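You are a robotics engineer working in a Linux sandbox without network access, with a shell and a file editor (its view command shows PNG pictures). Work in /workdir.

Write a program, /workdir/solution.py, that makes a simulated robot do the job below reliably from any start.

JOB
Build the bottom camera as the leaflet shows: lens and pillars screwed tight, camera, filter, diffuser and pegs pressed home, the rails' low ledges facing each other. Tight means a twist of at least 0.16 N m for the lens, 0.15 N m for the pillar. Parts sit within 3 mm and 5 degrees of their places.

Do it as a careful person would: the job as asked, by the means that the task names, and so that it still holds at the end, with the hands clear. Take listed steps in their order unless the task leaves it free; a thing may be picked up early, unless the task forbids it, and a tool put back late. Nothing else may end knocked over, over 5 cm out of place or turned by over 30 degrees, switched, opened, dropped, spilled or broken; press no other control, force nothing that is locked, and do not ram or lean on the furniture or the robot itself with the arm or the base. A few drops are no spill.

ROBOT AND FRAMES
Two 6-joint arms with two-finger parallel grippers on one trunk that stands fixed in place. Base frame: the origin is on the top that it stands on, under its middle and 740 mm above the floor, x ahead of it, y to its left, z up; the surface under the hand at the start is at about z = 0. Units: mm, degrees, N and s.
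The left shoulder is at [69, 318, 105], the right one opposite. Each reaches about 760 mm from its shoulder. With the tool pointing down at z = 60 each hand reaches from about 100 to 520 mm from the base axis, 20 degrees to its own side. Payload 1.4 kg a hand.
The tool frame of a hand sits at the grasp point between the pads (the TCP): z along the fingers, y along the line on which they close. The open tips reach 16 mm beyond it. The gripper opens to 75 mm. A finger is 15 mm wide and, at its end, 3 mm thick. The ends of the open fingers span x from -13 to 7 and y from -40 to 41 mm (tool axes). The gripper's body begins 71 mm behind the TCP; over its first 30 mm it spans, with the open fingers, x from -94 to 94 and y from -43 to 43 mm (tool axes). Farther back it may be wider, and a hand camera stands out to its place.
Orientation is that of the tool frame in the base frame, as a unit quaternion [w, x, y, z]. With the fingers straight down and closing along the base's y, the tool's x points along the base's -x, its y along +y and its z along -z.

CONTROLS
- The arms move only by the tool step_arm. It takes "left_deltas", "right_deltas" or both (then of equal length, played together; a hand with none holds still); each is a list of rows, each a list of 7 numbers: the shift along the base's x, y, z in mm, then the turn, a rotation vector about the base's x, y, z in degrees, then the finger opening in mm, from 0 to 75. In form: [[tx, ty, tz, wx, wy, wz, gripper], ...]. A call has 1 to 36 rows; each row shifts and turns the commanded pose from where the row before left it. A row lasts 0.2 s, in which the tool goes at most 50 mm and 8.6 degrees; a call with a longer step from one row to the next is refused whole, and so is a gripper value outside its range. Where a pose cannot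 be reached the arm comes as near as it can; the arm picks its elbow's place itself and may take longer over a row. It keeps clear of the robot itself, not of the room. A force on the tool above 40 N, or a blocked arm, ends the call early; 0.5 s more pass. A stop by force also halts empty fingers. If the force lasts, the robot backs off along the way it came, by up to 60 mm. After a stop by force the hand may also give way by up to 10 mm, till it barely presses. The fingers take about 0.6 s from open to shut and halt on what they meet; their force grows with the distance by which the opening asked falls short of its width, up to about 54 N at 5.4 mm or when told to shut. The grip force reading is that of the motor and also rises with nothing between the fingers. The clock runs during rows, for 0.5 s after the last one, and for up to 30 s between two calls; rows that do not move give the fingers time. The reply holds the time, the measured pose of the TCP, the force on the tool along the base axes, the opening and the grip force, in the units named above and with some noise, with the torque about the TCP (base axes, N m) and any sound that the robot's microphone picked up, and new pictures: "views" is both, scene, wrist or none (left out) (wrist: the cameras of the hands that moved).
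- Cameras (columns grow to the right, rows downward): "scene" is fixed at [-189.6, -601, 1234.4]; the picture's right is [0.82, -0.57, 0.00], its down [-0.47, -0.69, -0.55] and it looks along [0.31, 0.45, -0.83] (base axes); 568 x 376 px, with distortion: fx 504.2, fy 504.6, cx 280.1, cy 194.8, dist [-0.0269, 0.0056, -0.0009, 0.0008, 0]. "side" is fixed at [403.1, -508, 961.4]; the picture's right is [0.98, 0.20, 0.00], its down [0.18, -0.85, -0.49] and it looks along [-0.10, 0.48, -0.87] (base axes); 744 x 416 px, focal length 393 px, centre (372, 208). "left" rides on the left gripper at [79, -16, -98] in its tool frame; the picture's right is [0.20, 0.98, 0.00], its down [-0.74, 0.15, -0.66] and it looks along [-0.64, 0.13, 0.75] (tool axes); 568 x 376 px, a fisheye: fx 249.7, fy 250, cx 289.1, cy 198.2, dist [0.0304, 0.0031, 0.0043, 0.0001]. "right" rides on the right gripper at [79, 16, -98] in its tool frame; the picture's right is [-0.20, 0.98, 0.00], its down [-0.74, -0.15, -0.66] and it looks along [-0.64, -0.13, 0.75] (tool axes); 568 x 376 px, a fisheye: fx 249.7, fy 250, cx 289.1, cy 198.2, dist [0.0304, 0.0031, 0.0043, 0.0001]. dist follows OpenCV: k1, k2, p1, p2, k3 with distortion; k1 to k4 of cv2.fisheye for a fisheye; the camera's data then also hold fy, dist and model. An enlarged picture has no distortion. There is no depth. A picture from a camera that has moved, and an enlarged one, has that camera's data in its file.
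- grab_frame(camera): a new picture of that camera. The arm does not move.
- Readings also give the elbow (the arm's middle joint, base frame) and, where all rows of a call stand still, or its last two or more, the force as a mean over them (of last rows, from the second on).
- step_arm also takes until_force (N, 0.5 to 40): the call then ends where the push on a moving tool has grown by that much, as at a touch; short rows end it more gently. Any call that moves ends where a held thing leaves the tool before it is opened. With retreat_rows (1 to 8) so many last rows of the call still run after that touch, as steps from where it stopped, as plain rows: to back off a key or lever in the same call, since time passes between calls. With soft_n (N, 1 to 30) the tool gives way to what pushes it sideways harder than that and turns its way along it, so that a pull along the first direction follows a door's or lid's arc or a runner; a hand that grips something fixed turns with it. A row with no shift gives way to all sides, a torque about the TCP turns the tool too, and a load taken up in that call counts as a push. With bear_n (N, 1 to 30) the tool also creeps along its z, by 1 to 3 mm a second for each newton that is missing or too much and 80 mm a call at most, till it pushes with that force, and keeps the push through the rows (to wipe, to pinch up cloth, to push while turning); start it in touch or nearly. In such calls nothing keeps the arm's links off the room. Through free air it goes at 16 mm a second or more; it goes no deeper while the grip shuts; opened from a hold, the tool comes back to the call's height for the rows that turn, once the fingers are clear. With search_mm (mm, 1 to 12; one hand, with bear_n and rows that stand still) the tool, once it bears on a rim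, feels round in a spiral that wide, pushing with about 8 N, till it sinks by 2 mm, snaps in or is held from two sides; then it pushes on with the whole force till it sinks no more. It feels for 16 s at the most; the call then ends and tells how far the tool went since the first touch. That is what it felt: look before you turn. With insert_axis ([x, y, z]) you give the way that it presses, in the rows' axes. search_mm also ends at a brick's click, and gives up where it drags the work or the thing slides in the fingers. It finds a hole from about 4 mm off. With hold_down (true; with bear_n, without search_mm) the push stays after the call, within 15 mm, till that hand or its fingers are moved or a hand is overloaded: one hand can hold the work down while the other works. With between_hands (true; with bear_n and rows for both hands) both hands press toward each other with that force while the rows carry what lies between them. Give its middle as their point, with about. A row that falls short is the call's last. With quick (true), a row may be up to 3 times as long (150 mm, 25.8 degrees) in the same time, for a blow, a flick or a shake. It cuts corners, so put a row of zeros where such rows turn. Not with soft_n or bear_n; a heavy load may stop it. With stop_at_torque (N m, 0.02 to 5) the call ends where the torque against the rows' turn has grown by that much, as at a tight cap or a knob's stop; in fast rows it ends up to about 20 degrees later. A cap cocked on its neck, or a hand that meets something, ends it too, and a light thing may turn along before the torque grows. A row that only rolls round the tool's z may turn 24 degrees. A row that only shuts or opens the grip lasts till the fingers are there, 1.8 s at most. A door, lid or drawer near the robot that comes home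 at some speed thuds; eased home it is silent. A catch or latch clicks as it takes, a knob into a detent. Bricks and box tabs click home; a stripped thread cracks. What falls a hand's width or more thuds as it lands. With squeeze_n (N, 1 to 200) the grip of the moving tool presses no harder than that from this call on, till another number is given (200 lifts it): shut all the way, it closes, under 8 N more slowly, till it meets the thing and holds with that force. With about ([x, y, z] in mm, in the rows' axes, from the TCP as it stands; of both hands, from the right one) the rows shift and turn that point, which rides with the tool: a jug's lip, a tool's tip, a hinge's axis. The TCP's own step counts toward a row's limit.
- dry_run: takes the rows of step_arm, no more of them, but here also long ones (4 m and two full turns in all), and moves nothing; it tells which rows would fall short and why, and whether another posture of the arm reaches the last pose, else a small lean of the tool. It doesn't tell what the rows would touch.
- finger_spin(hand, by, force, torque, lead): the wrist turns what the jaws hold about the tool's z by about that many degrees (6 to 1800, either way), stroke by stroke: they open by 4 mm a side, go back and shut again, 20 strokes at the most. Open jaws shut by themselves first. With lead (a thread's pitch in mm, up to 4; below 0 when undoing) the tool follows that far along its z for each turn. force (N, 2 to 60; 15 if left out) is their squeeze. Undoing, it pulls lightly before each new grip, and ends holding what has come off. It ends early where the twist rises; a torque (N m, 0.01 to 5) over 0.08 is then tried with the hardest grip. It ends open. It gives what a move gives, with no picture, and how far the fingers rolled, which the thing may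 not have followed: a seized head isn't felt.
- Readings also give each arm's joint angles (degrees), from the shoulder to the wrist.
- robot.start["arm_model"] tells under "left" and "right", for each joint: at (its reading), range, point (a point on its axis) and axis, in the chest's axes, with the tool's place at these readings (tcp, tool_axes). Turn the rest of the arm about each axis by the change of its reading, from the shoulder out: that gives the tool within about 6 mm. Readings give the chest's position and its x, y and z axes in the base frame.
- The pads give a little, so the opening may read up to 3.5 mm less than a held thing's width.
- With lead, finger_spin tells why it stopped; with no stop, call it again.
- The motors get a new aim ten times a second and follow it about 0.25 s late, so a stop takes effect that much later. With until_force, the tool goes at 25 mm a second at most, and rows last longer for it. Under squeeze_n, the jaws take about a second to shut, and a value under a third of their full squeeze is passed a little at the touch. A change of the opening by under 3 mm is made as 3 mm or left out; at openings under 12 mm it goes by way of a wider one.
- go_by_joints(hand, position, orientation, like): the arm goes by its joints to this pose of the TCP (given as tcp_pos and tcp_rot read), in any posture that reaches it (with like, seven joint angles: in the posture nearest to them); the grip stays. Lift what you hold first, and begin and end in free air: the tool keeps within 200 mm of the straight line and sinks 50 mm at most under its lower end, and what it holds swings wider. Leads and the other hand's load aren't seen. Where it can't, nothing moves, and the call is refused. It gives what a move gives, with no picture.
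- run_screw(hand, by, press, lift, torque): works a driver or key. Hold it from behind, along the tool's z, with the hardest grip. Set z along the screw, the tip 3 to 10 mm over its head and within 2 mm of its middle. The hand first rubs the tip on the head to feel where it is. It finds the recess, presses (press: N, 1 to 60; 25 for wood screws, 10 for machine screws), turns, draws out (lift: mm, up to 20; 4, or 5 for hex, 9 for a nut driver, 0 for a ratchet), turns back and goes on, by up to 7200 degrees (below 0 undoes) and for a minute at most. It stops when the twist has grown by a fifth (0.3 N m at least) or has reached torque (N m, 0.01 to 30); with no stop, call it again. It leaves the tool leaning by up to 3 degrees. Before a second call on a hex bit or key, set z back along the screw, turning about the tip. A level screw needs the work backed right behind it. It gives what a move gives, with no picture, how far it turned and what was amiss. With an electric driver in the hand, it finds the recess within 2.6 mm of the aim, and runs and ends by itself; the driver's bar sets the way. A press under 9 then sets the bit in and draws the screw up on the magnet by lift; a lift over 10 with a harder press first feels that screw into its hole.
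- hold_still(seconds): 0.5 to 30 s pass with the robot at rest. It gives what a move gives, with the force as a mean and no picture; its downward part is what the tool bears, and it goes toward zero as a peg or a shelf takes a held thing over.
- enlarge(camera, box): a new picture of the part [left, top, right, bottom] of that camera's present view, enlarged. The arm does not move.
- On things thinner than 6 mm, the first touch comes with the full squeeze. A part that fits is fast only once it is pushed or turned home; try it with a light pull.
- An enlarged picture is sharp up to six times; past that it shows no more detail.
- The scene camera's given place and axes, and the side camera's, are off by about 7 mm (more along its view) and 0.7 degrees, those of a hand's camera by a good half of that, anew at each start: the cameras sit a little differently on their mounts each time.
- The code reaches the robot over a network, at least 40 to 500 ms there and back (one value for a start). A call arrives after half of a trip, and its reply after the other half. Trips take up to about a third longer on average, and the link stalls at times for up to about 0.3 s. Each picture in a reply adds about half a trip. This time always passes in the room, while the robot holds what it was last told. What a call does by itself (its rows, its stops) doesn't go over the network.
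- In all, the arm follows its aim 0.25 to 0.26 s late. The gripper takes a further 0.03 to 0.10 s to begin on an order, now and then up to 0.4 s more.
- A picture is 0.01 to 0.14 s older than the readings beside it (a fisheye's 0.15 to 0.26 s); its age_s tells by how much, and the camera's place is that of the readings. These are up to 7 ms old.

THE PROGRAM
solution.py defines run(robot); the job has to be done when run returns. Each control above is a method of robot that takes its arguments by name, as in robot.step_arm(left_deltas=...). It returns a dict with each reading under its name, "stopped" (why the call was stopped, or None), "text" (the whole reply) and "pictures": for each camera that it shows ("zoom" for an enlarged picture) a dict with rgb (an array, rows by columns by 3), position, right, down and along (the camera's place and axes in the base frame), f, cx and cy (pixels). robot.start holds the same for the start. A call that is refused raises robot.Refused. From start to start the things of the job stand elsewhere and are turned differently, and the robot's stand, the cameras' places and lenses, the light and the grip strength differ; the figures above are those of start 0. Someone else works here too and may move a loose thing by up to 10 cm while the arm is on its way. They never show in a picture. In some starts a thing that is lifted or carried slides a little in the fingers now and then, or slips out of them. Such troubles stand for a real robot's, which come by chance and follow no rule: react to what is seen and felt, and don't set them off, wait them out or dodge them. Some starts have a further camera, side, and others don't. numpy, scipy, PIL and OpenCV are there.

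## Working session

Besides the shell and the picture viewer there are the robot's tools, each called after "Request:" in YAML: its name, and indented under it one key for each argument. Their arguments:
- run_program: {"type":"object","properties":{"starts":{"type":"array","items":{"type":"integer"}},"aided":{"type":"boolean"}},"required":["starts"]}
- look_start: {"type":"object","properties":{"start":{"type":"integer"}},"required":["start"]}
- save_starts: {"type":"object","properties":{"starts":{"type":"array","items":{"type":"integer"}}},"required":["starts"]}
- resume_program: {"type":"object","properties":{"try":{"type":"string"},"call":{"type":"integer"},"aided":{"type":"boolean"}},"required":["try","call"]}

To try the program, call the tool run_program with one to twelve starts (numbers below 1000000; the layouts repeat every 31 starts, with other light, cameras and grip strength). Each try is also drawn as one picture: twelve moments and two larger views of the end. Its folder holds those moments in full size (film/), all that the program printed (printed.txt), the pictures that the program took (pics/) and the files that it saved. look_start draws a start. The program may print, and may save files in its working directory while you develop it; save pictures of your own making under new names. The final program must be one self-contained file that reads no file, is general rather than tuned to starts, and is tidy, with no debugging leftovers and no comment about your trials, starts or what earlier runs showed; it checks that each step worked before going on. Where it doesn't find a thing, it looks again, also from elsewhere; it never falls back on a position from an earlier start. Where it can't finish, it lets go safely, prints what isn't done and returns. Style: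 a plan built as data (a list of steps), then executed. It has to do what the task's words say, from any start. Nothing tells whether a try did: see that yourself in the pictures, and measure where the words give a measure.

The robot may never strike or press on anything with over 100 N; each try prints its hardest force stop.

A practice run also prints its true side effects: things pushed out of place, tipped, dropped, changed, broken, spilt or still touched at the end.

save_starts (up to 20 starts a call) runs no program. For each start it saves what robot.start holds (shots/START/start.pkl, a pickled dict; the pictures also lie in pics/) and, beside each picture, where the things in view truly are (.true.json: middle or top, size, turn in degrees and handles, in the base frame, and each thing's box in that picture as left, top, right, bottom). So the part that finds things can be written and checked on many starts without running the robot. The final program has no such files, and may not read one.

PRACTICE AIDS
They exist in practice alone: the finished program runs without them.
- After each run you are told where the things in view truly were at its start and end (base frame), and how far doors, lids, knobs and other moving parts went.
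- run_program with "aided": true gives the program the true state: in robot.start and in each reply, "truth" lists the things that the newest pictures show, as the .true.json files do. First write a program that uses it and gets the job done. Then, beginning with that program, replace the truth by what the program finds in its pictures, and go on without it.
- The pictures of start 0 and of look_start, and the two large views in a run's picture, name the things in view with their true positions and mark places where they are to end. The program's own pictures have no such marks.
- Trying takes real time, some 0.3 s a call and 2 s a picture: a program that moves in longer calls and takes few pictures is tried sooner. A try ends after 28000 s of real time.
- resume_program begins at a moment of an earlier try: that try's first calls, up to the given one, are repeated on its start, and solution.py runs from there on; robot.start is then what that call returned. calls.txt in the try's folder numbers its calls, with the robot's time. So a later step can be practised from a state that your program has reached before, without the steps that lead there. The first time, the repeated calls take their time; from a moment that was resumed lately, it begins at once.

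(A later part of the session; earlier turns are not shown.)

```bash
cd /workdir/dev/src; cat 4_arm* 5_parts*
```

```text
# ---------------------------------------------------------------- arms

class Linkage:
    """Closed-form kinematics of one arm as its motors read it.

    Its six angles are: heading, upper arm's elevation, elbow, wrist pitch, wrist side tilt, roll."""

    def __init__(self, model, chest):
        joints = [i for i, axis in enumerate(model["axis"]) if any(axis)]
        points = np.array(model["point"])[joints] + chest
        axes = unit(np.array(model["axis"])[joints])
        tool = from_axes(np.add(model["tcp"], chest), *model["tool_axes"])
        reach = np.linalg.lstsq(np.c_[axes[4], -axes[5]], points[5] - points[4], rcond=None)[0][0]
        wrist = points[4] + reach * axes[4]
        self.foot, self.wrist = points[0] * (1, 1, 0), apply(inv(tool), wrist)
        self.shoulder = np.array([norm((points[1] - points[0])[:2]), points[1, 2]])
        self.lengths = norm(np.diff([*points[1:4], wrist], axis=0), axis=1)
        jogged = pose(points) @ pose(turn=axes) @ pose(-points) @ tool
        signs = np.sign(np.diag(self.angles(jogged) - self.angles(tool)))
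        travel = np.array(model["range"])[joints].T - np.array(model["at"])[joints]
        self.low, self.high = np.sort(self.angles(tool) + signs * travel, axis=0)

    def angles(self, T):
        """Inverse kinematics; NaN beyond the arm's length."""
        upper, fore, last = self.lengths
        R = T[..., :3, :3]
        x, y, z = np.moveaxis(T[..., :3, 3] + R @ self.wrist - self.foot, -1, 0)
        heading = np.arctan2(y, x)
        cos, sin = np.cos(heading)[..., None], np.sin(heading)[..., None]
        out, across = cos * R[..., 0, :] + sin * R[..., 1, :], cos * R[..., 1, :] - sin * R[..., 0, :]
        pitch = np.arctan2(out[..., 2], -R[..., 2, 2])
        ahead = np.hypot(x, y) - last * np.sin(pitch) - self.shoulder[0]
        above = z + last * np.cos(pitch) - self.shoulder[1]
        span, slope = np.hypot(ahead, above), np.arctan2(above, ahead)
        with np.errstate(invalid="ignore"):
            a = slope + np.arccos((upper ** 2 + span ** 2 - fore ** 2) / (2 * upper * span))
            b = slope - np.arccos((fore ** 2 + span ** 2 - upper ** 2) / (2 * fore * span))
        side, roll = np.arcsin(across[..., 2].clip(-1, 1)), np.arctan2(across[..., 0], across[..., 1])
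        return np.degrees(np.stack([heading, a, b - a, pitch - b, side, roll], -1))

    def joints(self, angles):
        """Places of shoulder, elbow, wrist pitch joint and wrist."""
        heading = np.radians(angles[..., :1])
        slopes = np.radians(np.cumsum(angles[..., 1:4], -1) - (0, 0, 90))
        ahead, above = (start + np.cumsum(np.insert(self.lengths * f(slopes), 0, 0, -1), -1)
                        for start, f in zip(self.shoulder, (np.cos, np.sin)))
        return self.foot + np.stack([ahead * np.cos(heading), ahead * np.sin(heading), above], -1)

    def tool(self, angles):
        """Forward kinematics."""
        T = turned(EZ, angles[..., 0]) @ turned(EY, -angles[..., 1:4].sum(-1)) \
            @ turned(EX, angles[..., 4]) @ turned(EY, 180) @ turned(EZ, angles[..., 5])
        T[..., :3, 3] = self.joints(angles)[..., 3, :] - T[..., :3, :3] @ self.wrist
        return T

    def within(self, angles):
        return angles.clip(self.low + 1.5, self.high - 1.5)

    def slack(self, angles):
        """Degrees left to the nearest joint limit, a stretched elbow, or a wrist over the foot."""
        room = np.minimum(angles - self.low, self.high - angles).min(-1)
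        ahead = (self.joints(angles * (0, 1, 1, 1, 1, 1))[..., 3, 0] - self.foot[0] - 80) / 3
        return np.nan_to_num(np.min([room, -angles[..., 2] - 20, ahead], axis=0), nan=-99)


class Arm:
    """One arm with its hand and camera. Poses are true ones; angles are those of the motors."""

    DEAD_BAND = np.array([0.4, 0.8, 0.8, 0.7, 0.6, 0.6])     # what friction holds a joint back by
    STIFFNESS = np.array([80, 80, 80, 10, 10, 10])           # N m a radian
    LOCAL_ERROR = np.array([0.8, 0.8, 0.8, 0.25, 0.25, 0.25])
    FULL_SQUEEZE = 200

    def __init__(self, robot, side, state):
        self.robot, self.side, self.state = robot, side, state
        self.linkage = Linkage(robot.start["arm_model"][side], robot.start["chest position"])
        self.reply, self.held, self.grasp, self.grip, self.heard = robot.start, None, None, 75.0, []
        self.aim = self.read_pose()
        self.angles = self.linkage.angles(self.aim)
        self.lead, self.sag = np.zeros((2, 6))
        self.lens = View(robot.start["pictures"][side])
        self.read_camera = inv(self.aim) @ self.lens.read_pose
        self.mount = Unknown(state, pose(self.linkage.foot), (12, 9, 6, 1, 1, 1.5))
        self.offsets = Unknown(state, np.zeros(6), (0.1, 1.5, 1.5, 4, 3, 3))
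        self.local = Unknown(state, np.eye(4), self.LOCAL_ERROR)
        self.camera_place = Unknown(state, self.read_camera, (8, 5, 8, 0.5, 0.5, 0.5), self)

    # The model

    def reading(self, name):
        return np.array(self.reply[f"{self.side}_{name}"])

    def read_pose(self):
        w, x, y, z = self.reading("tcp_rot")
        return pose(self.reading("tcp_pos"), Rotation.from_quat([x, y, z, w]).as_rotvec(degrees=True))

    def placing(self):
        return self.mount.value @ pose(-self.linkage.foot)

    def tool(self, angles):
        return self.placing() @ self.linkage.tool(angles + self.offsets.value) @ self.local.value

    def solve(self, T):
        return self.linkage.angles(inv(self.placing()) @ T @ inv(self.local.value)) - self.offsets.value

    @property
    def pose(self):
        return self.tool(self.angles)

    def jacobian(self):
        J, T = self.mount.jacobian(), self.pose
        jogs = inv(T) @ self.tool(self.angles + 0.01 * np.eye(6))
        J[:, self.offsets.index] = adjoint(T) @ np.array([twist(jog) for jog in jogs]).T / 0.01
        J[:, self.local.index] = adjoint(T)
        return J

    def moved_to(self, read_pose):
        """Takes a new reading; what the model misses locally fades with the way gone."""
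        angles = self.linkage.angles(read_pose)
        way = norm(angles - self.angles)
        keep = np.exp(-way / 40 - 0.06 * min(way, 1))
        self.local.value = motion(keep * twist(self.local.value))
        self.local.loosen(self.LOCAL_ERROR * np.sqrt(1 - keep ** 2), keep)
        self.angles = angles

    def limbs(self, angles):
        """Centres and radii of balls along the links."""
        joints = self.linkage.joints(angles + self.offsets.value)
        blend = np.array([np.interp(np.r_[0.6:2:0.2, 2, 2.5], range(4), row) for row in np.eye(4)]).T
        return apply(self.placing(), blend @ joints), np.full(len(blend), 42.0)

    def gaps(self, angles, obstacles, opening, load=None):
        """Least gaps of the fingers (with the balls of a load), and of the rest of the arm."""
        T, fingers = self.tool(angles), Fingers(opening).balls()
        camera = apply(self.camera_place.value, np.array([(-8, 0, -11), (8, 0, -11)]))
        body = np.vstack([Fingers.BODY, np.c_[camera, (18, 18)]])
        near = obstacles.gaps(apply(T, fingers[:, :3]), fingers[:, 3], floor=-1)
        if load is not None:
            near = np.minimum(near, obstacles.gaps(apply(T, load[:, :3]), load[:, 3]))
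        places = apply(T, body[:, :3])
        far = obstacles.gaps(places, body[:, 3], floor=np.where(obstacles.bench.is_bare(places), 0, 14))
        return near, np.minimum(far, obstacles.gaps(*self.limbs(angles)))

    # Motion

    def call(self, control, **arguments):
        self.reply = getattr(self.robot, control)(**arguments)
        for line in self.reply["text"].splitlines():
            self.heard += re.findall(r"snap|pop|crack|thud", line) if line.startswith("heard") else []
        self.moved_to(self.read_pose())
        return self.reply

    def send(self, aims, **options):
        """Plays one row for each aim. Tells whether the call was cut short."""
        for first in range(0, len(aims), 36):
            rows = []
            for aim in aims[first:first + 36]:
                rows.append([*map(float, difference(aim, self.aim)), float(self.grip)])
                self.aim = aim
            if self.call("step_arm", **{f"{self.side}_deltas": rows}, **options)["stopped"]:
                self.aim = self.read_pose()
                return True
        return False

    def give(self, angles, force):
        """How far the joints give under a downward force on what the hand holds."""
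        point = apply(self.held.value, self.held.shape.bounds()[0]) if self.held else 14 * EZ
        heights = apply(self.tool(angles + 0.01 * np.eye(7, 6)), point[None])[:, 0, 2]
        return -force * (heights[:6] - heights[6]) / 0.01 * np.degrees(1) ** 2 / 1000 / self.STIFFNESS

    def follow(self, way, speed=30, rest=2, push=0, gently=False):
        """Takes the joints through postures, by at most speed mm a row, pushing down with a force.

        The aim leads each joint by what friction, the load and the push take of it; gently, the
        lead of a joint that turns round changes by and by."""
        aims, start = [], self.linkage.angles(self.aim)
        push -= self.held.kind.weight if self.held else 0
        for before, posture in zip([self.angles, *way], way):
            step = posture - before
            self.lead = np.where(np.abs(step) > 0.12, np.sign(step) * self.DEAD_BAND, self.lead)
            if gently:
                self.lead = np.clip(step / 0.25, -1, 1) * self.DEAD_BAND
            end = self.linkage.within(posture + self.lead + self.sag + self.give(posture, push))
            fine = self.linkage.tool(np.linspace(start, end, 9))
            steps = np.array([difference(b, a) for a, b in zip(fine, fine[1:])])
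            rows = 8 * max(norm(steps[:, :3], axis=1).max() / speed, norm(steps[:, 3:], axis=1).max() / 8)
            rows = int(max(rows, np.abs(end - start).max() / 10)) + 1
            aims += list(self.linkage.tool(np.linspace(start, end, rows + 1)[1:]))
            start = end
        if self.send(aims + aims[-1:] * rest):
            raise Trouble("the arm was stopped: " + self.reply["stopped"])

    def glide(self, T, speed=12, **options):
        """Moves the tool along a straight line."""
        d = difference(T, self.pose)
        count = int(max(norm(d[:3]) / 12, norm(d[3:]) / 6)) + 1
        way = self.solve(nudged(self.pose, np.outer(np.arange(1, count + 1) / count, d)))
        if self.linkage.slack(way).min() < -2:
            raise Trouble("a straight move is out of reach")
        self.follow(way, speed, **options)

    def come_down(self, target, point, rise, learning):
        """Comes down on a pose, and learns by how much the joints miss it.

        Friction makes small moves jump, so all joints first back off, rocking round a point."""
        goal, pivot = self.solve(target), pose(point)
        rocks = np.c_[np.tile(rise * EZ, (8, 1)), list(itertools.product((-3, 3), repeat=3))]
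        backs = self.solve(nudged(target @ pivot, rocks) @ inv(pivot))
        rising = np.nan_to_num(self.solve(raised(target, rise)) - goal)
        play = np.nan_to_num(np.abs(backs - goal) / self.DEAD_BAND).min(1)
        against = ((backs - goal) * rising * (np.abs(rising) > 0.1) < 0).sum(1)
        out = backs[np.argmax(play - against + self.linkage.slack(backs).clip(None, 2))]
        if min(self.linkage.slack(goal), self.linkage.slack(out)) < -1:
            raise Trouble("the place is out of reach")
        self.follow([out, out, (out + goal) / 2, goal], 6)
        self.sag += (goal - self.angles) * learning
        if np.abs(self.sag).max() > 2:
            self.renew_aim()

    def renew_aim(self):
        """Sets the robot's aim to where the hand is; for free air, when the aim is in doubt."""
        self.aim = self.linkage.tool(self.linkage.within(self.angles))
        self.lead, self.sag = np.zeros((2, 6))
        x, y, z, w = map(float, Rotation.from_matrix(self.aim[:3, :3]).as_quat())
        self.call("go_by_joints", hand=self.side, position=self.aim[:3, 3].tolist(), orientation=[w, x, y, z])

    def set_grip(self, opening, squeeze=FULL_SQUEEZE):
        self.grip = min(opening, 75)
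        self.send([self.aim] * 3, squeeze_n=squeeze)
        return float(self.reading("grip_width"))

    def picture(self, points=None):
        """The camera's whole view, or an enlarged part of it round the given points."""
        if points is None:
            view = View(self.robot.grab_frame(camera=self.side)["pictures"][self.side])
        else:
            uv = self.lens.pixels(apply(inv(self.camera_place.pose), points))
            half = np.clip(np.ptp(uv, axis=0).max() / 2 + 12, 60, 180)
            middle = np.clip((uv.min(0) + uv.max(0)) / 2, half, self.lens.size - half)
            box = [*map(float, middle - half), *map(float, middle + half)]
            view = View(self.robot.enlarge(camera=self.side, box=box)["pictures"]["zoom"])
        self.moved_to(view.read_pose @ inv(self.read_camera))
        return view


# ---------------------------------------------------------------- parts

@dataclass(eq=False)
class Grasp:
    tool: np.ndarray    # the tool's pose in the part's frame
    width: float
    cost: float
    mounts: bool        # whether the part can be mounted while held so


def grasps(centre, width, tilts, depth=6, yaws=(0,), mount_tilt=30, cost=0):
    """Grasps that close on centre, depth beyond the TCP, leaning about the closing line."""
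    return [Grasp(pose(centre) @ turned(EZ, yaw) @ turned(EY, 180 - tilt) @ pose((0, 0, -depth)),
                  width, cost + min(abs(tilt), abs(abs(tilt) - 90)) / 30, abs(tilt) <= mount_tilt)
            for yaw in yaws for tilt in tilts]


def skews(height, *angles):
    """Poses that lean both ways about a part's x axis, which is across the closing line."""
    return tuple(pose(height * EZ) @ turned(EX, angle) @ pose(-height * EZ)
                 for angle in (0, *angles, *np.negative(angles)))


def lying(radius):
    return pose((0, 0, radius), (0, 90, 0))


@dataclass(eq=False)
class Kind:
    name: str
    shape: Shape
    colour: tuple = ()  # least and greatest tints, see Scan
    symmetry: int = 2   # how many turns about z leave it the same; ROUND for any
    weight: float = 0
    grasps: list = ()
    rests: list = (pose(),)     # how it can lie on the table; the first is how it is laid out
    top: tuple = ()     # height of the face that the fingertips press on, and their opening
    skews: tuple = skews(0)     # how far off it may lie for the closing fingers to put it straight
    marks: object = None        # points that show its colour, if not all of it does

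    @property
    def turns(self):
        return turned(EZ, np.arange(self.symmetry) * 360 / self.symmetry)


BARE = (-0.6, -0.035, -0.035), (0.3, 0.03, 0.03)
GREY = (-0.45, 0.03, 0.01), (1, 0.15, 0.15)
WHITE = (0.25, 0.03, -0.04), (1, 0.2, 0.15)
BLACK = (-3, -0.05, -0.05), (-0.65, 0.15, 0.15)
BLUE = (-3, -1, 0.22), (1, 0, 1.5)
RED = (-2, 0.3, -0.2), (1, 2, 0.15)
ORANGE = (-2, 0.25, -1.5), (1, 0.8, -0.08)
YELLOW = (-0.7, 0.12, -2), (1, 0.38, -0.5)
BRASS = (-2, 0.08, -0.9), (1, 0.34, -0.17)

ROUND = 24
UPRIGHT_TILTS = (0, 10, -10, 20, -20, 30, -30)
ANY_TILTS = UPRIGHT_TILTS + tuple(s * t for t in (40, 48, 55, 62, 75, 90, 105, 120) for s in (1, -1))
PEG_PLACES = pose([(x, 0, 6) for x in (-75, -25, 25, 75)])

BASE = Kind("base", base_shape(), GREY)
HOLDER = Kind("peg holder", holder_shape(), BRASS, marks=np.vstack(apply(PEG_PLACES, peg_shape().scatter()[:12])))
CAMERA = Kind("camera", camera_shape(), BLUE, 4, 1.5, grasps((0, 0, 24), 44, ANY_TILTS),
              [pose(), lying(22)], top=(45, 27))
LENS = Kind("lens", lens_shape(), BLACK, ROUND, 1, grasps((0, 0, 29), 34, ANY_TILTS, 7)
            + grasps((0, 0, 33), 34, (-44, -48), 9), [lying(17), pose()], top=(48, 23), skews=skews(29, 15, 30))
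FILTER = Kind("filter", filter_shape(), ORANGE, ROUND, 0.2, grasps((0, 0, 7), 38, UPRIGHT_TILTS, 11), top=(12, 30))
PILLAR = Kind("pillar", pillar_shape(), GREY, ROUND, 1,
              grasps((0, 0, 66), 26, UPRIGHT_TILTS, 4) + grasps((0, 0, 54), 26, ANY_TILTS[7:], 9, mount_tilt=0),
              [lying(13), pose()], skews=skews(54, 15, 30))
PLATE = Kind("plate", plate_shape(), BLACK, 2, 2, grasps((0, 0, 12), 50, UPRIGHT_TILTS + (38,), 11, range(0, 180, 15)),
             [pose(12 * EZ), pose()])
LIGHT = Kind("ring light", light_shape(), RED, ROUND, 1.5, grasps((0, 36, 21), 20, UPRIGHT_TILTS, 8, (0, 180))
             + grasps((0, 35, 24), 22, (38, 44, 50), 11, (0, 180)))
DIFFUSER = Kind("diffuser", diffuser_shape(), WHITE, ROUND, 0.5,
                grasps((0, 33.7, 13), 25, UPRIGHT_TILTS + (38, 43, 47), 12, (0, 180)), top=(16, 60))
PEG = Kind("peg", peg_shape(), BRASS, ROUND, 0.6, grasps((0, 0, 42), 14, ANY_TILTS, 6, mount_tilt=50),
           [lying(7)], top=(58, 8))
RAIL = Kind("rail", rail_shape(), YELLOW, 1, 0.5,
            [grasp for x in (0, -42, 42) for z, tilts in ((7, UPRIGHT_TILTS), (9, (38,)))
             for grasp in grasps((x, 0, z), 14, tilts, 11, (0, 180), mount_tilt=40, cost=abs(x) / 25)],
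            skews=skews(3, 5, 10))


def resting(shift, turn):
    """Standard deviations for a thing that lies flat."""
    return shift, shift, 0.15, 0.15, 0.15, turn


def loosely(kind):
    """Standard deviations for a thing that has only been seen as a patch of colour."""
    return (5, 5, 4, 3, 3, 5) if kind is PLATE else resting(5, 7)


class Part(Unknown):
    """A thing whose pose is tracked: on the table, in a hand, or on the base."""

    def __init__(self, state, kind, T, sigma, parent=None):
        self.kind, self.shape = kind, kind.shape
        super().__init__(state, T, sigma, parent)

    def spread(self, sigma):
        """In a hand the part turns about the pads, elsewhere about its middle."""
        pivot = 8 * EZ if isinstance(self.parent, Arm) else apply(self.value, self.shape.bounds()[0])
        root = adjoint(pose(pivot - self.value[:3, 3])) * sigma
        return root @ root.T

    def play(self):
        """By how much the part may move unseen: in a hand, on the assembly, or on the table."""
        if isinstance(self.parent, Arm):
            return 4, 0.4, 4, 1.5, 9, 4
        return (1.5, 1.5, 3, 2.5, 2.5, 3) if self.parent else resting(7, 9)

    @property
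    def middle(self):
        return apply(self.pose, self.shape.bounds()[0])

    def outline(self):
        return apply(self.pose, self.shape.corners())
```

```bash
cd /workdir/dev/src; cat 6_world* 70_route*
```

```text
# ---------------------------------------------------------------- the cell

MIRROR = {"left": np.ones(6), "right": np.array([-1, 1, 1, 1, -1, -1])}


class Bench:
    """The table, with a map of where its bare top has been seen, and the leaflet on it.

    Its frame lies at the middle of the back edge, with x pointing into the wall behind it."""

    HALF = np.array([405, 650])
    GRID = np.moveaxis(np.mgrid[-600:1100:5, -1100:1100:5, 0:1], 0, -1)[:, :, 0].astype(float)

    def __init__(self):
        self.pose, self.bare = pose(750 * EX), np.zeros(self.GRID.shape[:2], bool)
        self.leaflet = None

    def is_on(self, points, T=None):
        return (np.abs(apply(inv(self.pose if T is None else T), points)[..., :2] + self.HALF * (1, 0))
                < self.HALF + 25).all(-1)

    def is_bare(self, points):
        cells = np.round((np.nan_to_num(points[..., :2]) - self.GRID[0, 0, :2]) / 5).astype(int)
        return self.bare[tuple(np.moveaxis(cells.clip(0, np.subtract(self.bare.shape, 1)), -1, 0))]

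    def note(self, scan):
        near = norm(self.GRID - scan.camera[:3, 3], axis=-1) < 750
        self.bare |= (scan.sample(scan.mask(BARE), self.GRID) > 0.7) & near & self.is_on(self.GRID)

    def best_pose(self, low, high, score):
        """The flat pose with the highest score, from ranges of x, y and turn in the bench's frame."""
        tried = RANDOM.uniform(low, high, (10000, 3))
        for width in (20, 8, 3, 0):
            poses = self.pose @ pose(tried * (1, 1, 0), tried * EZ)
            best = np.argsort(-score(poses))[:10]
            tried = (tried[best] + width * RANDOM.normal(size=(100, 1, 3)) * (1, 1, 0.15)).reshape(-1, 3)
        return poses[best[0]]

    def find_top(self, scan):
        """Places the table round all that a picture of the whole scene shows of its colour."""
        top = 2 * scan.mask(BARE) - scan.open
        seen = RANDOM.choice(self.GRID[scan.sample(top, self.GRID) > 0.5], 100)
        corners = np.array(CORNERS + CORNERS[:1]) * self.HALF
        rim = np.vstack([np.linspace(a, b, 20)[1:-1] for a, b in zip(corners, corners[1:])])
        inside, outside = (np.c_[rim * (1 + step / self.HALF) - self.HALF * (1, 0), 0 * rim[:, 0]] for step in (-20, 20))
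        self.pose = self.best_pose((-550, -700, -70), (150, 700, 70), lambda poses: 3 * self.is_on(seen, poses).mean(1)
                                   + (scan.sample(top, apply(poses, inside)).clip(0)
                                      * scan.sample(-top, apply(poses, outside)).clip(0)).mean(1))

    def find_leaflet(self):
        """Places the leaflet's lower edge by the gap that it leaves in the map."""
        front = [(0, y, 0) for y in range(-200, 201, 16)]
        rim = np.array(front + [(x, y, 0) for x in range(8, 100, 10) for y in (-211, 211)])
        outward = np.array([-EX] * len(front) + [-EY, EY] * 10)
        self.leaflet = self.best_pose((-290, -400, -20), (-110, 400, 20), lambda poses: sum(
            np.sign(step) * self.is_bare(apply(poses, rim + step * outward)).sum(1) for step in (-15, -5, 5, 15)))

    def things(self):
        """The wall and the leaflet; until that is seen, every place where it may stand."""
        foot, half = (self.pose @ pose(-250 * EX), 400) if self.leaflet is None else (self.leaflet, 225)
        return [(self.pose, Shape().solid((0, -2000, -2000), (2000, 2000, 2000))),
                (foot @ turned(EY, 28.5), Shape().solid((-8, -half, -80), (150, half, 315)))]


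class Cell:
    """What is known of the arms and of the things round them, and how it is kept up to date."""

    def __init__(self, robot):
        self.robot, self.state, self.bench = robot, State(), Bench()
        self.arms = [Arm(robot, side, self.state) for side in ("left", "right")]
        self.parts = []
        self.wary = True        # whether things may lie about that are not known

    def add(self, kind, T, sigma, parent=None):
        self.parts.append(Part(self.state, kind, T, sigma, parent))
        return self.parts[-1]

    def things(self, without=()):
        """Poses and shapes of what stands on the bench, but for the parts named."""
        column = Shape().solid((-60, -60, 0), (60, 60, 150), True).solid((-40, -100, 0), (40, 100, 20))
        mast = Shape().solid((-55, -55, 0), (55, 55, 130), True).solid((-200, -40, 130), (35, 40, 900))
        return self.bench.things() + [(pose(), mast)] + [(arm.mount.value, column) for arm in self.arms] + [
            (part.pose, part.shape) for part in self.parts
            if part not in without and not isinstance(part.parent, Arm)]

    def obstacles(self, arm, without=(), alone=False):
        """Everything that an arm must keep clear of; alone, as if the other arm made room."""
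        posed = self.things(without)
        if self.wary:
            posed.append((pose(), Shape().solid((-2000, -2000, -2000), (2000, 2000, 80))))
        for other in self.arms:
            if other is not arm and not alone:
                hand = apply(other.pose, np.array([(0, 0, -20), (-44, 0, -75), (65, 0, -105), (-44, 0, -150)]))
                for centre in np.vstack([other.limbs(other.angles)[0], hand]):
                    posed.append((pose(centre), Shape().solid((-55,) * 3, (55,) * 3, True)))
        return Obstacles(posed, self.bench)

    def hidden(self, arm, points, without=None, margin=-0.3):
        """Which points, in the camera's frame, the fingers or the known things hide."""
        camera, eye = arm.camera_place.pose, arm.camera_place.value
        hidden = Fingers(float(arm.reading("grip_width"))).hides(eye[:3, 3], apply(eye, points), margin + 1)
        rays = unit(points)
        for part in self.parts:
            T, (middle, size) = inv(part.pose) @ camera, part.shape.bounds()
            behind = ~hidden & (norm(np.cross(rays, apply(inv(T), middle)), axis=1) < size + margin)
            if part is not without and behind.any():
                hidden[behind] = part.shape.hides(T[:3, 3], apply(T, points[behind]), margin)
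        return hidden

    def try_out(self, arm, view, kind, T, without=None):
        """Fits a thing that may lie at about T, learning nothing; gives quality, pose and fit."""
        with self.state.undone():
            part = Part(self.state, kind, T, loosely(kind))
            fit = self.observe(arm, view, part, lambda points: self.hidden(arm, points, without), 0)
            return fit.quality * min(1, fit.share + 0.4) if fit else 0, part.pose, fit

    def observe(self, arm, view, part, hidden=None, least_quality=0.38, play=None):
        """Fits a part in a picture and, if that is convincing, learns from it.

        Where the fit is doubtful, it tries whether the part has moved by about play."""
        expected, J, covariance = self.state.relative(arm.camera_place, part)
        centre = part.shape.bounds()[0]
        ray = inv(expected)[:3, 3] - centre
        noise = np.diag([0.12, 0.12, 0.12, 0.3, 0.3, 0.3]) ** 2
        noise[:3, :3] += np.outer(ray, ray) * 0.003 ** 2
        noise = adjoint(pose(centre)) @ noise @ adjoint(pose(centre)).T
        hidden = hidden or (lambda points: self.hidden(arm, points, part))
        fit = view.fit(part.shape, expected, covariance + noise, hidden)
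        if play and fit and (fit.quality < 0.55 or fit.surprise > 15):
            moved = J[:, part.index] @ part.spread(play) @ J[:, part.index].T
            other = view.fit(part.shape, expected, covariance + noise + moved, hidden)
            if other and other.quality > max(0.45, fit.quality + 0.1 - 0.005 * fit.surprise):
                part.loosen(play)
                fit = other
        if fit is None or fit.quality < least_quality or fit.surprise > 40:
            return None
        self.state.update(J, fit.information, fit.pull, noise)
        return fit

    def look(self, arm, wanted=(), points=None):
        """Takes a picture, fits the parts near its middle, and tells which wanted ones it missed."""
        if points is None and wanted:
            points = np.vstack([part.outline() for part in wanted])
        view = arm.picture(points)
        to_camera = inv(arm.camera_place.pose)
        others = [part for part in self.parts if part not in wanted and view.shows(apply(to_camera, part.middle))]
        others.sort(key=lambda part: norm(apply(to_camera, part.middle)) / part.shape.bounds()[1])
        missed = [part for part in wanted if not self.observe(arm, view, part, play=part.play())]
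        for part in others[:4]:
            self.observe(arm, view, part, least_quality=0.6)
        return missed

    def calibrate_hand(self, arm):
        """Finds how the camera sits on the hand from the outline of its fingers."""
        for opening in (75, 40):
            shape = Fingers(arm.set_grip(opening))
            fingers = Part(self.state, Kind("fingers", shape), np.eye(4), np.zeros(6), arm)
            view = arm.picture(apply(arm.pose, np.array([(0, -55, -10), (0, 55, -10)])))
            self.observe(arm, view, fingers, lambda points: np.zeros(len(points), bool))

    # Paths

    def load(self, arm):
        """Balls, in the tool frame, that fill what the hand holds."""
        if arm.held:
            balls = arm.held.shape.balls()
            return np.c_[apply(arm.held.value, balls[:, :3]), balls[:, 3]]

    def vantage(self, arm, target, distance, anew=False):
        """A posture from which the arm's camera sees a point well; anew, from another side."""
        count = 1500
        camera = turned(EZ, RANDOM.uniform(-180, 180, count)) @ turned(EX, RANDOM.uniform(125, 180, count)) \
            @ turned(EZ, RANDOM.uniform(-180, 180, count))
        camera = pose(target) @ camera @ pose(np.outer(RANDOM.uniform(0.85, 1.3, count), -distance * EZ)) \
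            @ turned(EX, -20)
        postures = arm.solve(camera @ inv(arm.camera_place.value))
        good = (arm.linkage.slack(postures) > 5) & (np.abs(postures[:, 4]) < 60)
        postures, sights = postures[good], unit(camera[good, :3, 3] - target)
        if not len(postures):
            return None
        gaps = np.minimum(*arm.gaps(postures, self.obstacles(arm), 75, self.load(arm)))
        cost = norm(postures - arm.angles, axis=1) + 1e6 * (gaps < 25)
        if anew:
            cost += 600 * (sights @ unit(arm.camera_place.pose[:3, 3] - target) - 0.7).clip(0)
        return postures[cost.argmin()] if cost.min() < 1e6 else None

    def path(self, arm, goal):
        """Joint postures that lead an arm to a goal and keep clear of everything."""
        obstacles, start = self.obstacles(arm), arm.angles.copy()
        opening, load = float(arm.reading("grip_width")), self.load(arm)
        ends = np.array([start, goal])
        end_gaps = np.minimum(*arm.gaps(ends, obstacles, opening, load))
        end_places, slack = arm.tool(ends)[:, :3, 3], min(0, arm.linkage.slack(ends).min() - 1)

        def free(a, b):
            way = np.linspace(a, b, int(np.abs(b - a) @ (1, 1, 0.8, 0.6, 0.6, 0.3) / 2.5) + 2)
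            places = arm.tool(way)[:, :3, 3]
            from_ends = norm(places[:, None] - end_places, axis=2)
            needed = np.minimum(25, (end_gaps - 2 + 0.2 * from_ends).min(1))
            return arm.linkage.slack(way).min() > slack and (np.min(arm.gaps(way, obstacles, opening, load), 0) > needed).all()

        return connect(start, goal, free, arm.linkage)[1:]

    def travel(self, arm, goal):
        """Takes an arm to a joint posture."""
        if not np.isfinite(goal).all():
            raise Trouble("a place is out of reach")
        for tolerance in (2, 3, 5):
            arm.sag[:] = 0
            arm.follow(np.repeat(self.path(arm, goal), 2, axis=0), 35, rest=1)
            if np.abs(arm.angles - goal).max() < tolerance:
                return
            self.robot.p('RENEW', arm.angles - goal)
            arm.renew_aim()
        raise Trouble("the arm doesn't get to where it is sent")

    def is_free(self, arm, posture):
        return np.min(arm.gaps(posture[None], self.obstacles(arm, alone=True), 75)) > 25

    def park(self, arm):
        postures = [MIRROR[arm.side] * (heading, 110, -100, 30, 0, 0) for heading in range(60, 141, 20)]
        posture = next((each for each in postures if self.is_free(arm, each)), postures[-1])
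        if np.abs(arm.angles - posture).max() > 5:
            self.travel(arm, posture)
        arm.grasp = arm.held and arm.grasp

    def make_room(self, arm):
        self.park(self.arms[1 - self.arms.index(arm)])

    def visit(self, point, anew=False, distance=230):
        """Takes the nearer arm that can to a good view of a point, and returns it."""
        for arm in sorted(self.arms, key=lambda arm: norm(arm.linkage.foot - point)):
            self.make_room(arm)
            for farther in (1, 1.3, 1.6):
                posture = self.vantage(arm, point, farther * distance, anew)
                if posture is not None:
                    self.travel(arm, posture)
                    return arm
        raise Trouble("a place is out of sight")


def connect(start, goal, free, linkage):
    """A short chain of postures from start to goal with free links; grows a tree from each end."""
    if free(start, goal):
        return [start, goal]
    trees = [[[start]], [[goal]]]
    for attempt in range(600):
        grown, other = trees[attempt % 2], trees[1 - attempt % 2]
        root = grown[RANDOM.integers(len(grown))]
        if attempt % 3:
            posture = root[-1] + RANDOM.uniform(0.3, 2) * RANDOM.normal((0, 8, 3, 0, 0, 0), (8, 8, 10, 14, 10, 14))
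        else:
            posture = start + RANDOM.random(6) * (goal - start)
            posture[1:4] = RANDOM.normal((100, -100, 45), 20)
            root = min(grown, key=lambda chain: norm(chain[-1] - posture))
        if linkage.slack(posture) < 3 or abs(posture[4]) > 70 or not free(root[-1], posture):
            continue
        grown.append(root + [posture])
        for chain in sorted(other, key=lambda chain: norm(chain[-1] - posture))[:2]:
            if free(posture, chain[-1]):
                way = (grown[-1] + chain[::-1])[::-1 if attempt % 2 else 1]
                short = [way[0]]
                while len(way) > 1:
                    way = way[next(i for i in range(len(way) - 1, 0, -1) if i == 1 or free(way[0], way[i])):]
                    short.append(way[0])
                return short
    raise Trouble("no free path")


# ---------------------------------------------------------------- routes

LIFT = 25       # how high a part is raised before it is carried off
PLAY = 13       # how much wider than a part the fingers open


def clear_of(T, share=1):
    """Where an open hand waits before it takes a grasp T, or a share of the way there."""
    return raised(T @ pose(-28 * share * EZ), 17 * share)


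def opening_for(grasp, turn):
    return grasp.width + PLAY + lean(turn)


def hold_costs(arm, kind, T, obstacles, skew=pose()):
    """How awkward it is to hold a part at T, for each grasp and turn; infinite if impossible."""
    tools = T @ kind.turns @ skew @ np.array([grasp.tool for grasp in kind.grasps])[:, None]
    angles = arm.solve(np.array([tools, clear_of(tools, 0.35), clear_of(tools), raised(tools, LIFT)]))
    slack = arm.linkage.slack(angles[[0, 3]]).min(0)
    costs = np.where(slack > 3, (15 - slack).clip(0) / 6 + (angles[0, ..., 4] / 45) ** 2, np.inf)
    costs += np.array([[grasp.cost] for grasp in kind.grasps]) + 8 * np.abs(tools[..., 2, 1]) + lean(skew) / 4
    fit = np.isfinite(costs)
    if fit.any():
        gaps = arm.gaps(angles[:3, fit].reshape(-1, 6), obstacles, opening_for(kind.grasps[0], skew))
        near, far = np.reshape(gaps, (2, 3, -1)).min(1)
        room = np.minimum(near - 1, (far - 6) / 2)
        costs[fit] += np.where(room > 0, (5 - room).clip(0) / 3, np.inf)
    return costs


def easiest_turn(cell, arm, part, grasp, T, leeway=skews(0)):
    """Of the turns that leave a part at T looking the same, or nearly, the best one for a grasp."""
    obstacles, row = cell.obstacles(arm, [part], alone=True), part.kind.grasps.index(grasp)
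    costs = np.concatenate([hold_costs(arm, part.kind, T, obstacles, skew)[row] for skew in leeway])
    if not np.isfinite(costs.min()):
        raise Trouble(f"the {part.kind.name} can't be held there")
    turns = np.vstack([part.kind.turns @ skew for skew in leeway])
    rolls = arm.solve(T @ turns @ grasp.tool)[:, 5]
    return turns[np.argmin(costs + np.nan_to_num(np.abs(rolls - arm.angles[5])) / 200)]


def stopovers(cell, part, obstacles, count):
    """Random poses in which a part can rest on the free table."""
    rests, balls = part.kind.rests[part.kind is PLATE:], part.shape.balls()
    places = pose(RANDOM.uniform((60, -520, 0), (500, 520, 0), (2000, 3))) \
        @ turned(EZ, RANDOM.uniform(0, 360, 2000)) @ np.array(rests)[RANDOM.integers(len(rests), size=2000)]
    free = obstacles.gaps(apply(places, balls[:, :3]), balls[:, 3], floor=-99) > 22
    around = balls[RANDOM.integers(len(balls), size=100), :3] + RANDOM.uniform(-35, 35, (100, 3))
    free &= cell.bench.is_bare(apply(places, around)).mean(1) > 0.97
    return list(places[free][:count])


def route(cell, part, goal, leeway=skews(0)):
    """The cheapest legs (arm, grasp, pose) that bring a part to its goal."""
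    obstacles = {arm: cell.obstacles(arm, [part], alone=True) for arm in cell.arms}
    holds = list(itertools.product(cell.arms, part.kind.grasps))

    def costs_at(T, skews=skews(0)):
        return np.concatenate([np.min([hold_costs(arm, part.kind, T, obstacles[arm], skew) for skew in skews], (0, 2))
                               for arm in cell.arms])

    places, table = [], np.zeros((0, len(holds)))
    if isinstance(part.parent, Arm):
        first = np.array([0 if arm.held is part and arm.grasp is grasp else np.inf for arm, grasp in holds])
    else:
        first = costs_at(part.pose, part.kind.skews)
    last = 2 * costs_at(goal, leeway) + [0 if grasp.mounts else np.inf for _, grasp in holds]
    for count, good_enough in ((0, 7), (40, 14), (80, 20), (160, np.inf)):
        more = stopovers(cell, part, obstacles[cell.arms[0]], count)
        places, table = places + more, np.vstack([table, *map(costs_at, more)])
        reached, legs = first.copy(), [[] for _ in holds]
        for _ in range(2 if places else 0):
            arrivals = reached + table
            departures = arrivals.min(1)[:, None] + table + 5
            before = list(legs)
            for hold in np.flatnonzero(departures.min(0) < reached):
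                place = departures[:, hold].argmin()
                came_by = arrivals[place].argmin()
                reached[hold], legs[hold] = departures[place, hold], before[came_by] + [(*holds[came_by], places[place])]
        best = (reached + last).argmin()
        if (reached + last)[best] < good_enough:
            route.cost = (reached + last)[best]
            return legs[best] + [(*holds[best], goal)]
    raise Trouble(f"no way to bring the {part.kind.name} to its place")
```

```bash
cd /workdir/dev/src; cat 75_find* 8_hand*
```

```text
# ---------------------------------------------------------------- finding things

@dataclass(eq=False)
class Sighting:
    kind: Kind
    pose: np.ndarray
    merit: float    # from 0 to 1: how well both colour and edges agree

    @property
    def middle(self):
        return apply(self.pose, self.kind.shape.centroid())


class Scan:
    """A whole picture, of a hand's camera or the scene's, in which things are sought by colour and edges.

    A pixel's tints are its brightness, red less green and blue less green, as logarithms, and
    taken against those of the table, which cancels the light and the camera's colour cast."""

    def __init__(self, cell, arm=None, sought=None):
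        self.cell, self.arm, self.sought = cell, arm, sought
        self.view = arm.picture() if arm else View(cell.robot.start["pictures"]["scene"])
        self.camera = arm.camera_place.pose if arm else self.view.read_pose
        grid = np.moveaxis(np.mgrid[:self.view.size[1]:4, :self.view.size[0]:4][::-1], 0, -1)
        self.rays = self.view.rays(grid.reshape(-1, 2))
        self.shown = self.rays[:, 2] > 0.5
        if arm:
            self.shown &= ~cell.hidden(arm, apply(inv(self.camera), self.level(0)[0]), sought, 3)
        logs = np.log(cv2.GaussianBlur(self.view.rgb.astype(np.float32), (0, 0), 0.8) + 15)
        tints = logs @ np.float32([(1 / 3, 1, 0), (1 / 3, -1, -1), (1 / 3, 0, 1)])
        sample = tints[::4, ::4].reshape(-1, 3)[self.level(0)[1]]
        if len(sample) < 50:
            raise Trouble("the table is out of sight")
        sample = sample[np.abs(sample[:, 0] - np.median(sample[:, 0])) < 0.4]
        greenest = sample[sample[:, 1:].sum(1) <= np.percentile(sample[:, 1:].sum(1), 30)]
        self.tints = tints - np.median(greenest, axis=0)
        self.open = cv2.resize(np.float32(self.shown.reshape(grid.shape[:2])), tuple(self.view.size))

    def level(self, height):
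        """Where every fourth pixel's ray meets a level, and which of these are near and in plain view."""
        depth = (self.camera[2, 3] - height) / np.maximum(-self.rays @ self.camera[2, :3], 0.05)
        points = apply(self.camera, self.rays * depth[:, None])
        near = depth < 680 if self.arm else norm(points - 250 * EX, axis=1) < 400
        return points, self.shown & near & self.cell.bench.is_on(points)

    def mask(self, colour):
        mask = np.float32(cv2.inRange(self.tints, *map(np.float32, colour)) > 0)
        return cv2.GaussianBlur(mask, (0, 0), 1.2) * self.open

    def sample(self, maps, points):
        uv = self.view.pixels(apply(inv(self.camera), points)).clip(-9, 9999)
        return cv2.remap(maps, uv.astype(np.float32), None, cv2.INTER_LINEAR)

    def patches(self, kind, rest):
        """Poses at rest in which a kind's colour fills its shape, with bare table round it."""
        middle, size = apply(rest, kind.shape.centroid()), kind.shape.bounds()[1]
        body = apply(rest, kind.shape.scatter()) - middle
        extent = np.ptp(body, axis=0)
        around = body * (1 + (32, 32, 0) / extent)
        around = around[~kind.shape.hides(apply(inv(rest), 1e5 * EZ), apply(inv(rest), around + middle), 3)][:64]
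        inside = body[:64] if kind.marks is None else kind.marks - middle
        maps = np.dstack([self.mask(kind.colour), self.mask(BARE), self.open])
        points, good = self.level(middle[2] + inside[:, 2].mean())
        good &= maps[::4, ::4, 0].ravel() > 0.4

        def poses(places):
            return pose(places * (1, 1, 0) + middle * EZ, places * EZ)

        def scores(places):
            within, beside = (self.sample(maps, apply(poses(places), each)).mean(1) for each in (inside, around))
            within, beside = (each / each[:, 2:].clip(0.7) for each in (within, beside))
            return within[:, 0] * beside[:, 1] - beside[:, 0] / 2

        if not good.any():
            return []
        yaws = RANDOM.uniform(-180, 180, 1200)
        offsets = apply(turned(EZ, yaws), RANDOM.choice(inside, (1200, 1)))[:, 0]
        places = np.c_[(RANDOM.choice(points[good], 1200) - offsets)[:, :2], yaws]
        for width in (1, 0.6, 0.3, 0.15, 0):
            values, peaks = scores(places), []
            while len(peaks) < 5 and values.max() > 0.16 - 0.1 * width:
                peaks.append((values.max(), places[values.argmax()]))
                apart = apply(inv(poses(peaks[-1][1])), places)
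                values[(np.abs(apart) < 0.8 * extent + 8)[:, :2].all(1)] = 0
            if not peaks:
                return []
            places = np.array([place for _, place in peaks])
            jitter = RANDOM.normal(size=(90, 1, 3)) * width * (3 + size / 20, 3 + size / 20, 3 + 300 / size)
            places = np.vstack([places, *(places + jitter)])
        return [(value, poses(place) @ pose(-middle) @ rest) for value, place in peaks if value > 0.4 * peaks[0][0]]

    def find(self, kind, rests):
        sightings = []
        for value, T in (patch for rest in rests for patch in self.patches(kind, rest)):
            quality, T, _ = max((self.cell.try_out(self.arm, self.view, kind, each, self.sought)
                                 for each in either_way(kind, T)), key=lambda tried: tried[0])
            if quality > 0.3:
                sightings.append(Sighting(kind, T, quality * np.sqrt(value)))
        return sightings


def either_way(kind, T):
    """A pose and, where that differs only in detail, the same turned end for end."""
    if kind is RAIL or 45 < lean(T) < 135:
        middle = pose(apply(T, kind.shape.centroid()))
        return [T, middle @ turned(EZ, 180) @ inv(middle) @ T]
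    return [T]


def overviews(cell, side, sought=None):
    """Scans of the whole bench from high above it, with the wrists tipped to one side."""
    for arm in cell.arms:
        cell.make_room(arm)
        for heading in range(120, -31, -30):
            posture = MIRROR[arm.side] * (heading, 105, -82, 0, -42 * side, -90 * side)
            if cell.is_free(arm, posture):
                with suppress(Trouble):
                    cell.travel(arm, posture)
                    yield Scan(cell, arm, sought)


def likeliest(cell, sightings, sought=None):
    """One sighting for each place, the best supported first, but none inside a known thing."""
    def near(one):
        return [other for other in sightings if other.kind is one.kind and norm(other.middle - one.middle) < 20]

    sightings = sorted(sightings, key=lambda one: -one.merit - 0.1 * sum(other.merit for other in near(one)))
    while sightings:
        best = sightings[0]
        same, balls = near(best), best.kind.shape.balls()
        sightings = [other for other in sightings if other not in same]
        places = apply(best.pose, balls[:, :3])[None]
        if Obstacles(cell.things([sought]), cell.bench).gaps(places, balls[:, 3], floor=-99)[0] > -9:
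            yield best


def confirm(cell, sighting, part=None):
    """Looks at a sighting from close by; if it is real, the part (or a new one) is put there."""
    kind, poses = sighting.kind, either_way(sighting.kind, sighting.pose)
    best, evidence = 0, 0
    for attempt in range(4):
        arm = cell.visit(sighting.middle, anew=attempt > 0)
        view = arm.picture(apply(sighting.pose, kind.shape.corners() * 1.2))
        qualities, poses, fits = zip(*(cell.try_out(arm, view, kind, T, part) for T in poses))
        best = max(best, *qualities)
        evidence += fits[0].evidence(fits[-1]) - fits[-1].evidence(fits[0]) if all(fits) \
            else 20 * (qualities[0] - qualities[-1])
        cell.robot.p('   CONFIRM', kind.name, sighting.middle, round(sighting.merit, 2), np.array(qualities), round(evidence, 1))
        if best < min(0.4 + 0.05 * attempt, 0.5):
            return None
        if best > 0.55 - 0.05 * attempt and (len(poses) == 1 or abs(evidence) > 7):
            break
    part = part or cell.add(kind, pose(), np.zeros(6))
    part.reset(poses[0 if evidence > 0 else -1], loosely(kind))
    cell.observe(arm, view, part)
    return part


def calibrate_on_base(cell):
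    """Finds the base and, by looking at it from several sides, the errors of both arms."""
    for side in (1, -1):
        sightings = []
        for scan in overviews(cell, side):
            sightings += scan.find(BASE, BASE.rests)
            if any(sighting.merit > 0.6 for sighting in sightings):
                break
        for sighting in likeliest(cell, sightings):
            base = cell.add(BASE, sighting.pose, resting(25, 10))
            arm = cell.visit(base.middle, distance=280)
            if cell.observe(arm, arm.picture(base.outline()), base, least_quality=0.5):
                break
            cell.parts.remove(base)
        if cell.parts:
            break
    else:
        raise Trouble("the base can't be found")
    for arm in sorted(cell.arms, key=lambda each: each is not arm):
        cell.make_room(arm)
        for distance in (300, 280, 230, 230, 230):
            posture = cell.vantage(arm, base.middle, distance, anew=True)
            if posture is not None:
                cell.travel(arm, posture)
                cell.look(arm, [base])


def survey(cell, stock):
    """Finds the base, the leaflet and as many things of each kind as stock tells."""
    cell.bench.find_top(Scan(cell))
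    for arm in cell.arms:
        arm.renew_aim()
        cell.calibrate_hand(arm)
        arm.follow([np.array([arm.angles[0], 105, -82, 0, 0, 0])])
    calibrate_on_base(cell)
    missing = dict(stock)
    for side in (1, -1, 1):
        sightings = []
        for scan in overviews(cell, side):
            cell.bench.note(scan)
            sightings += [sighting for kind in missing for sighting in scan.find(kind, kind.rests[:1])]
        cell.bench.find_leaflet()
        for kind in missing:
            for sighting in itertools.islice(likeliest(cell, [s for s in sightings if s.kind is kind]), 8):
                part = confirm(cell, sighting)
                for place in PEG_PLACES if part and kind is HOLDER else ():
                    cell.add(PEG, place, (1, 1, 1, 1, 1, 0), part)
                missing[kind] -= part is not None
                if not missing[kind]:
                    break
        missing = {kind: count for kind, count in missing.items() if count}
        if not missing:
            cell.wary = False
            return
    raise Trouble("not found: " + ", ".join(kind.name for kind in missing))


def locate(cell, part):
    """Makes sure of where a part is, and seeks it if it is gone."""
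    def found_in(scans):
        sightings = [sighting for scan in scans for sighting in scan.find(part.kind, part.kind.rests)]
        return any(confirm(cell, sighting, part) for sighting in itertools.islice(likeliest(cell, sightings, part), 3))

    def seen_from(anew, distance):
        arm = cell.visit(part.middle, anew, distance)
        return not cell.look(arm, [part]) or found_in([Scan(cell, arm, part)])

    cell.wary = True
    found = seen_from(False, 230) or seen_from(True, 300) or seen_from(True, 300) \
        or found_in(overviews(cell, 1, part)) or found_in(overviews(cell, -1, part))
    cell.wary = False
    if not found:
        raise Trouble(f"the {part.kind.name} can't be found")


# ---------------------------------------------------------------- handling

def see(cell, arm, part, *others):
    """Looks at a part, which has to show, and at others, which may be hidden."""
    if arm.held and arm.reading("grip_width") < arm.grasp.width - 6:
        raise Trouble(f"the {arm.held.kind.name} has slipped out of the hand")
    if not part.parent and lean(part.pose) > 45:
        part.loosen(resting(0.8, 0.8))
    if part in cell.look(arm, [part, *others]) and part in cell.look(arm, [part, *others]):
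        raise Trouble(f"the {part.kind.name} is not where it was")


def home_in(cell, arm, target, point, watched, tolerance, rise=8, tries=8):
    """Looks and comes down until a point of the tool is at the pose that target() gives."""
    for attempt in range(tries + 1):
        see(cell, arm, *watched)
        miss = difference(arm.pose @ pose(point), target() @ pose(point))
        cell.robot.p('      miss', miss, 'sag', arm.sag)
        if attempt == tries or norm(miss * (1, 1, 0.5, 0.3, 0.3, 0.2)) < tolerance * (1 + 0.06 * attempt):
            return
        arm.come_down(target(), point, rise, 0.5 if attempt else 0.8)


def approach(cell, arm, part, grasp, turn):
    """Brings the open hand round a part."""
    arm.grasp, tool = grasp, turn @ grasp.tool
    cell.make_room(arm)
    arm.set_grip(opening_for(grasp, turn))
    cell.travel(arm, arm.linkage.within(arm.solve(clear_of(part.pose @ tool))))
    see(cell, arm, part)
    arm.glide(clear_of(part.pose @ tool, 0.5), 8)
    home_in(cell, arm, lambda: raised(part.pose @ tool, 0.5), 8 * EZ, [part], 1.5, rise=6, tries=4)


def shut(arm, part, grasp, squeeze=Arm.FULL_SQUEEZE):
    if not -5 < arm.set_grip(0, squeeze) - grasp.width < 5:
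        raise Trouble(f"the {part.kind.name} is not between the fingers")


def pick(cell, arm, part, grasp):
    turn = easiest_turn(cell, arm, part, grasp, part.pose, part.kind.skews)
    approach(cell, arm, part, grasp, turn)
    shut(arm, part, grasp)
    offset = twist(inv(arm.pose) @ part.pose @ turn @ grasp.tool) * (1, 0, 1, 0, 1, 0)
    part.reset(motion(offset) @ inv(grasp.tool), (1, 0.5, 1, 0.7, 1, 1), arm)
    arm.held = part
    arm.glide(raised(arm.pose, LIFT))
    see(cell, arm, part)


def draw_back(arm):
    """Opens the hand and takes it off what it held, as far as it reaches."""
    arm.set_grip(arm.grasp.width + PLAY)
    arm.sag[:] = 0
    way = arm.solve(np.array([clear_of(arm.pose, share) for share in np.linspace(0, 1, 6)]))
    arm.follow([arm.angles, *way[arm.linkage.slack(way) > -1]], 12)


def set_down(cell, arm, T):
    """Rests the held part on the table."""
    part = arm.held
    T = T @ easiest_turn(cell, arm, part, arm.grasp, T)

    def target(height):
        return raised(T, height) @ inv(part.value)

    cell.travel(arm, arm.solve(target(LIFT)))
    home_in(cell, arm, lambda: target(6), part.value[:3, 3], [part], 2, tries=3)
    arm.glide(target(-1), 4, push=part.kind.weight + 2)
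    T[:2, 3] = part.pose[:2, 3]
    arm.held = None
    part.reset(T, resting(1.5, 2))
    draw_back(arm)
    see(cell, arm, part)


def fetch(cell, part, goal, leeway):
    """Gets a part into a hand that can mount it at goal, and returns that arm."""
    legs = route(cell, part, goal, leeway)
    cell.robot.p('ROUTE', part.kind.name, [(a.side, part.kind.grasps.index(g), twist(T).round()) for a, g, T in legs], round(route.cost, 1))
    for arm, grasp, T in legs:
        if arm.held is not part:
            pick(cell, arm, part, grasp)
        if T is goal:
            return arm
        set_down(cell, arm, T)
```

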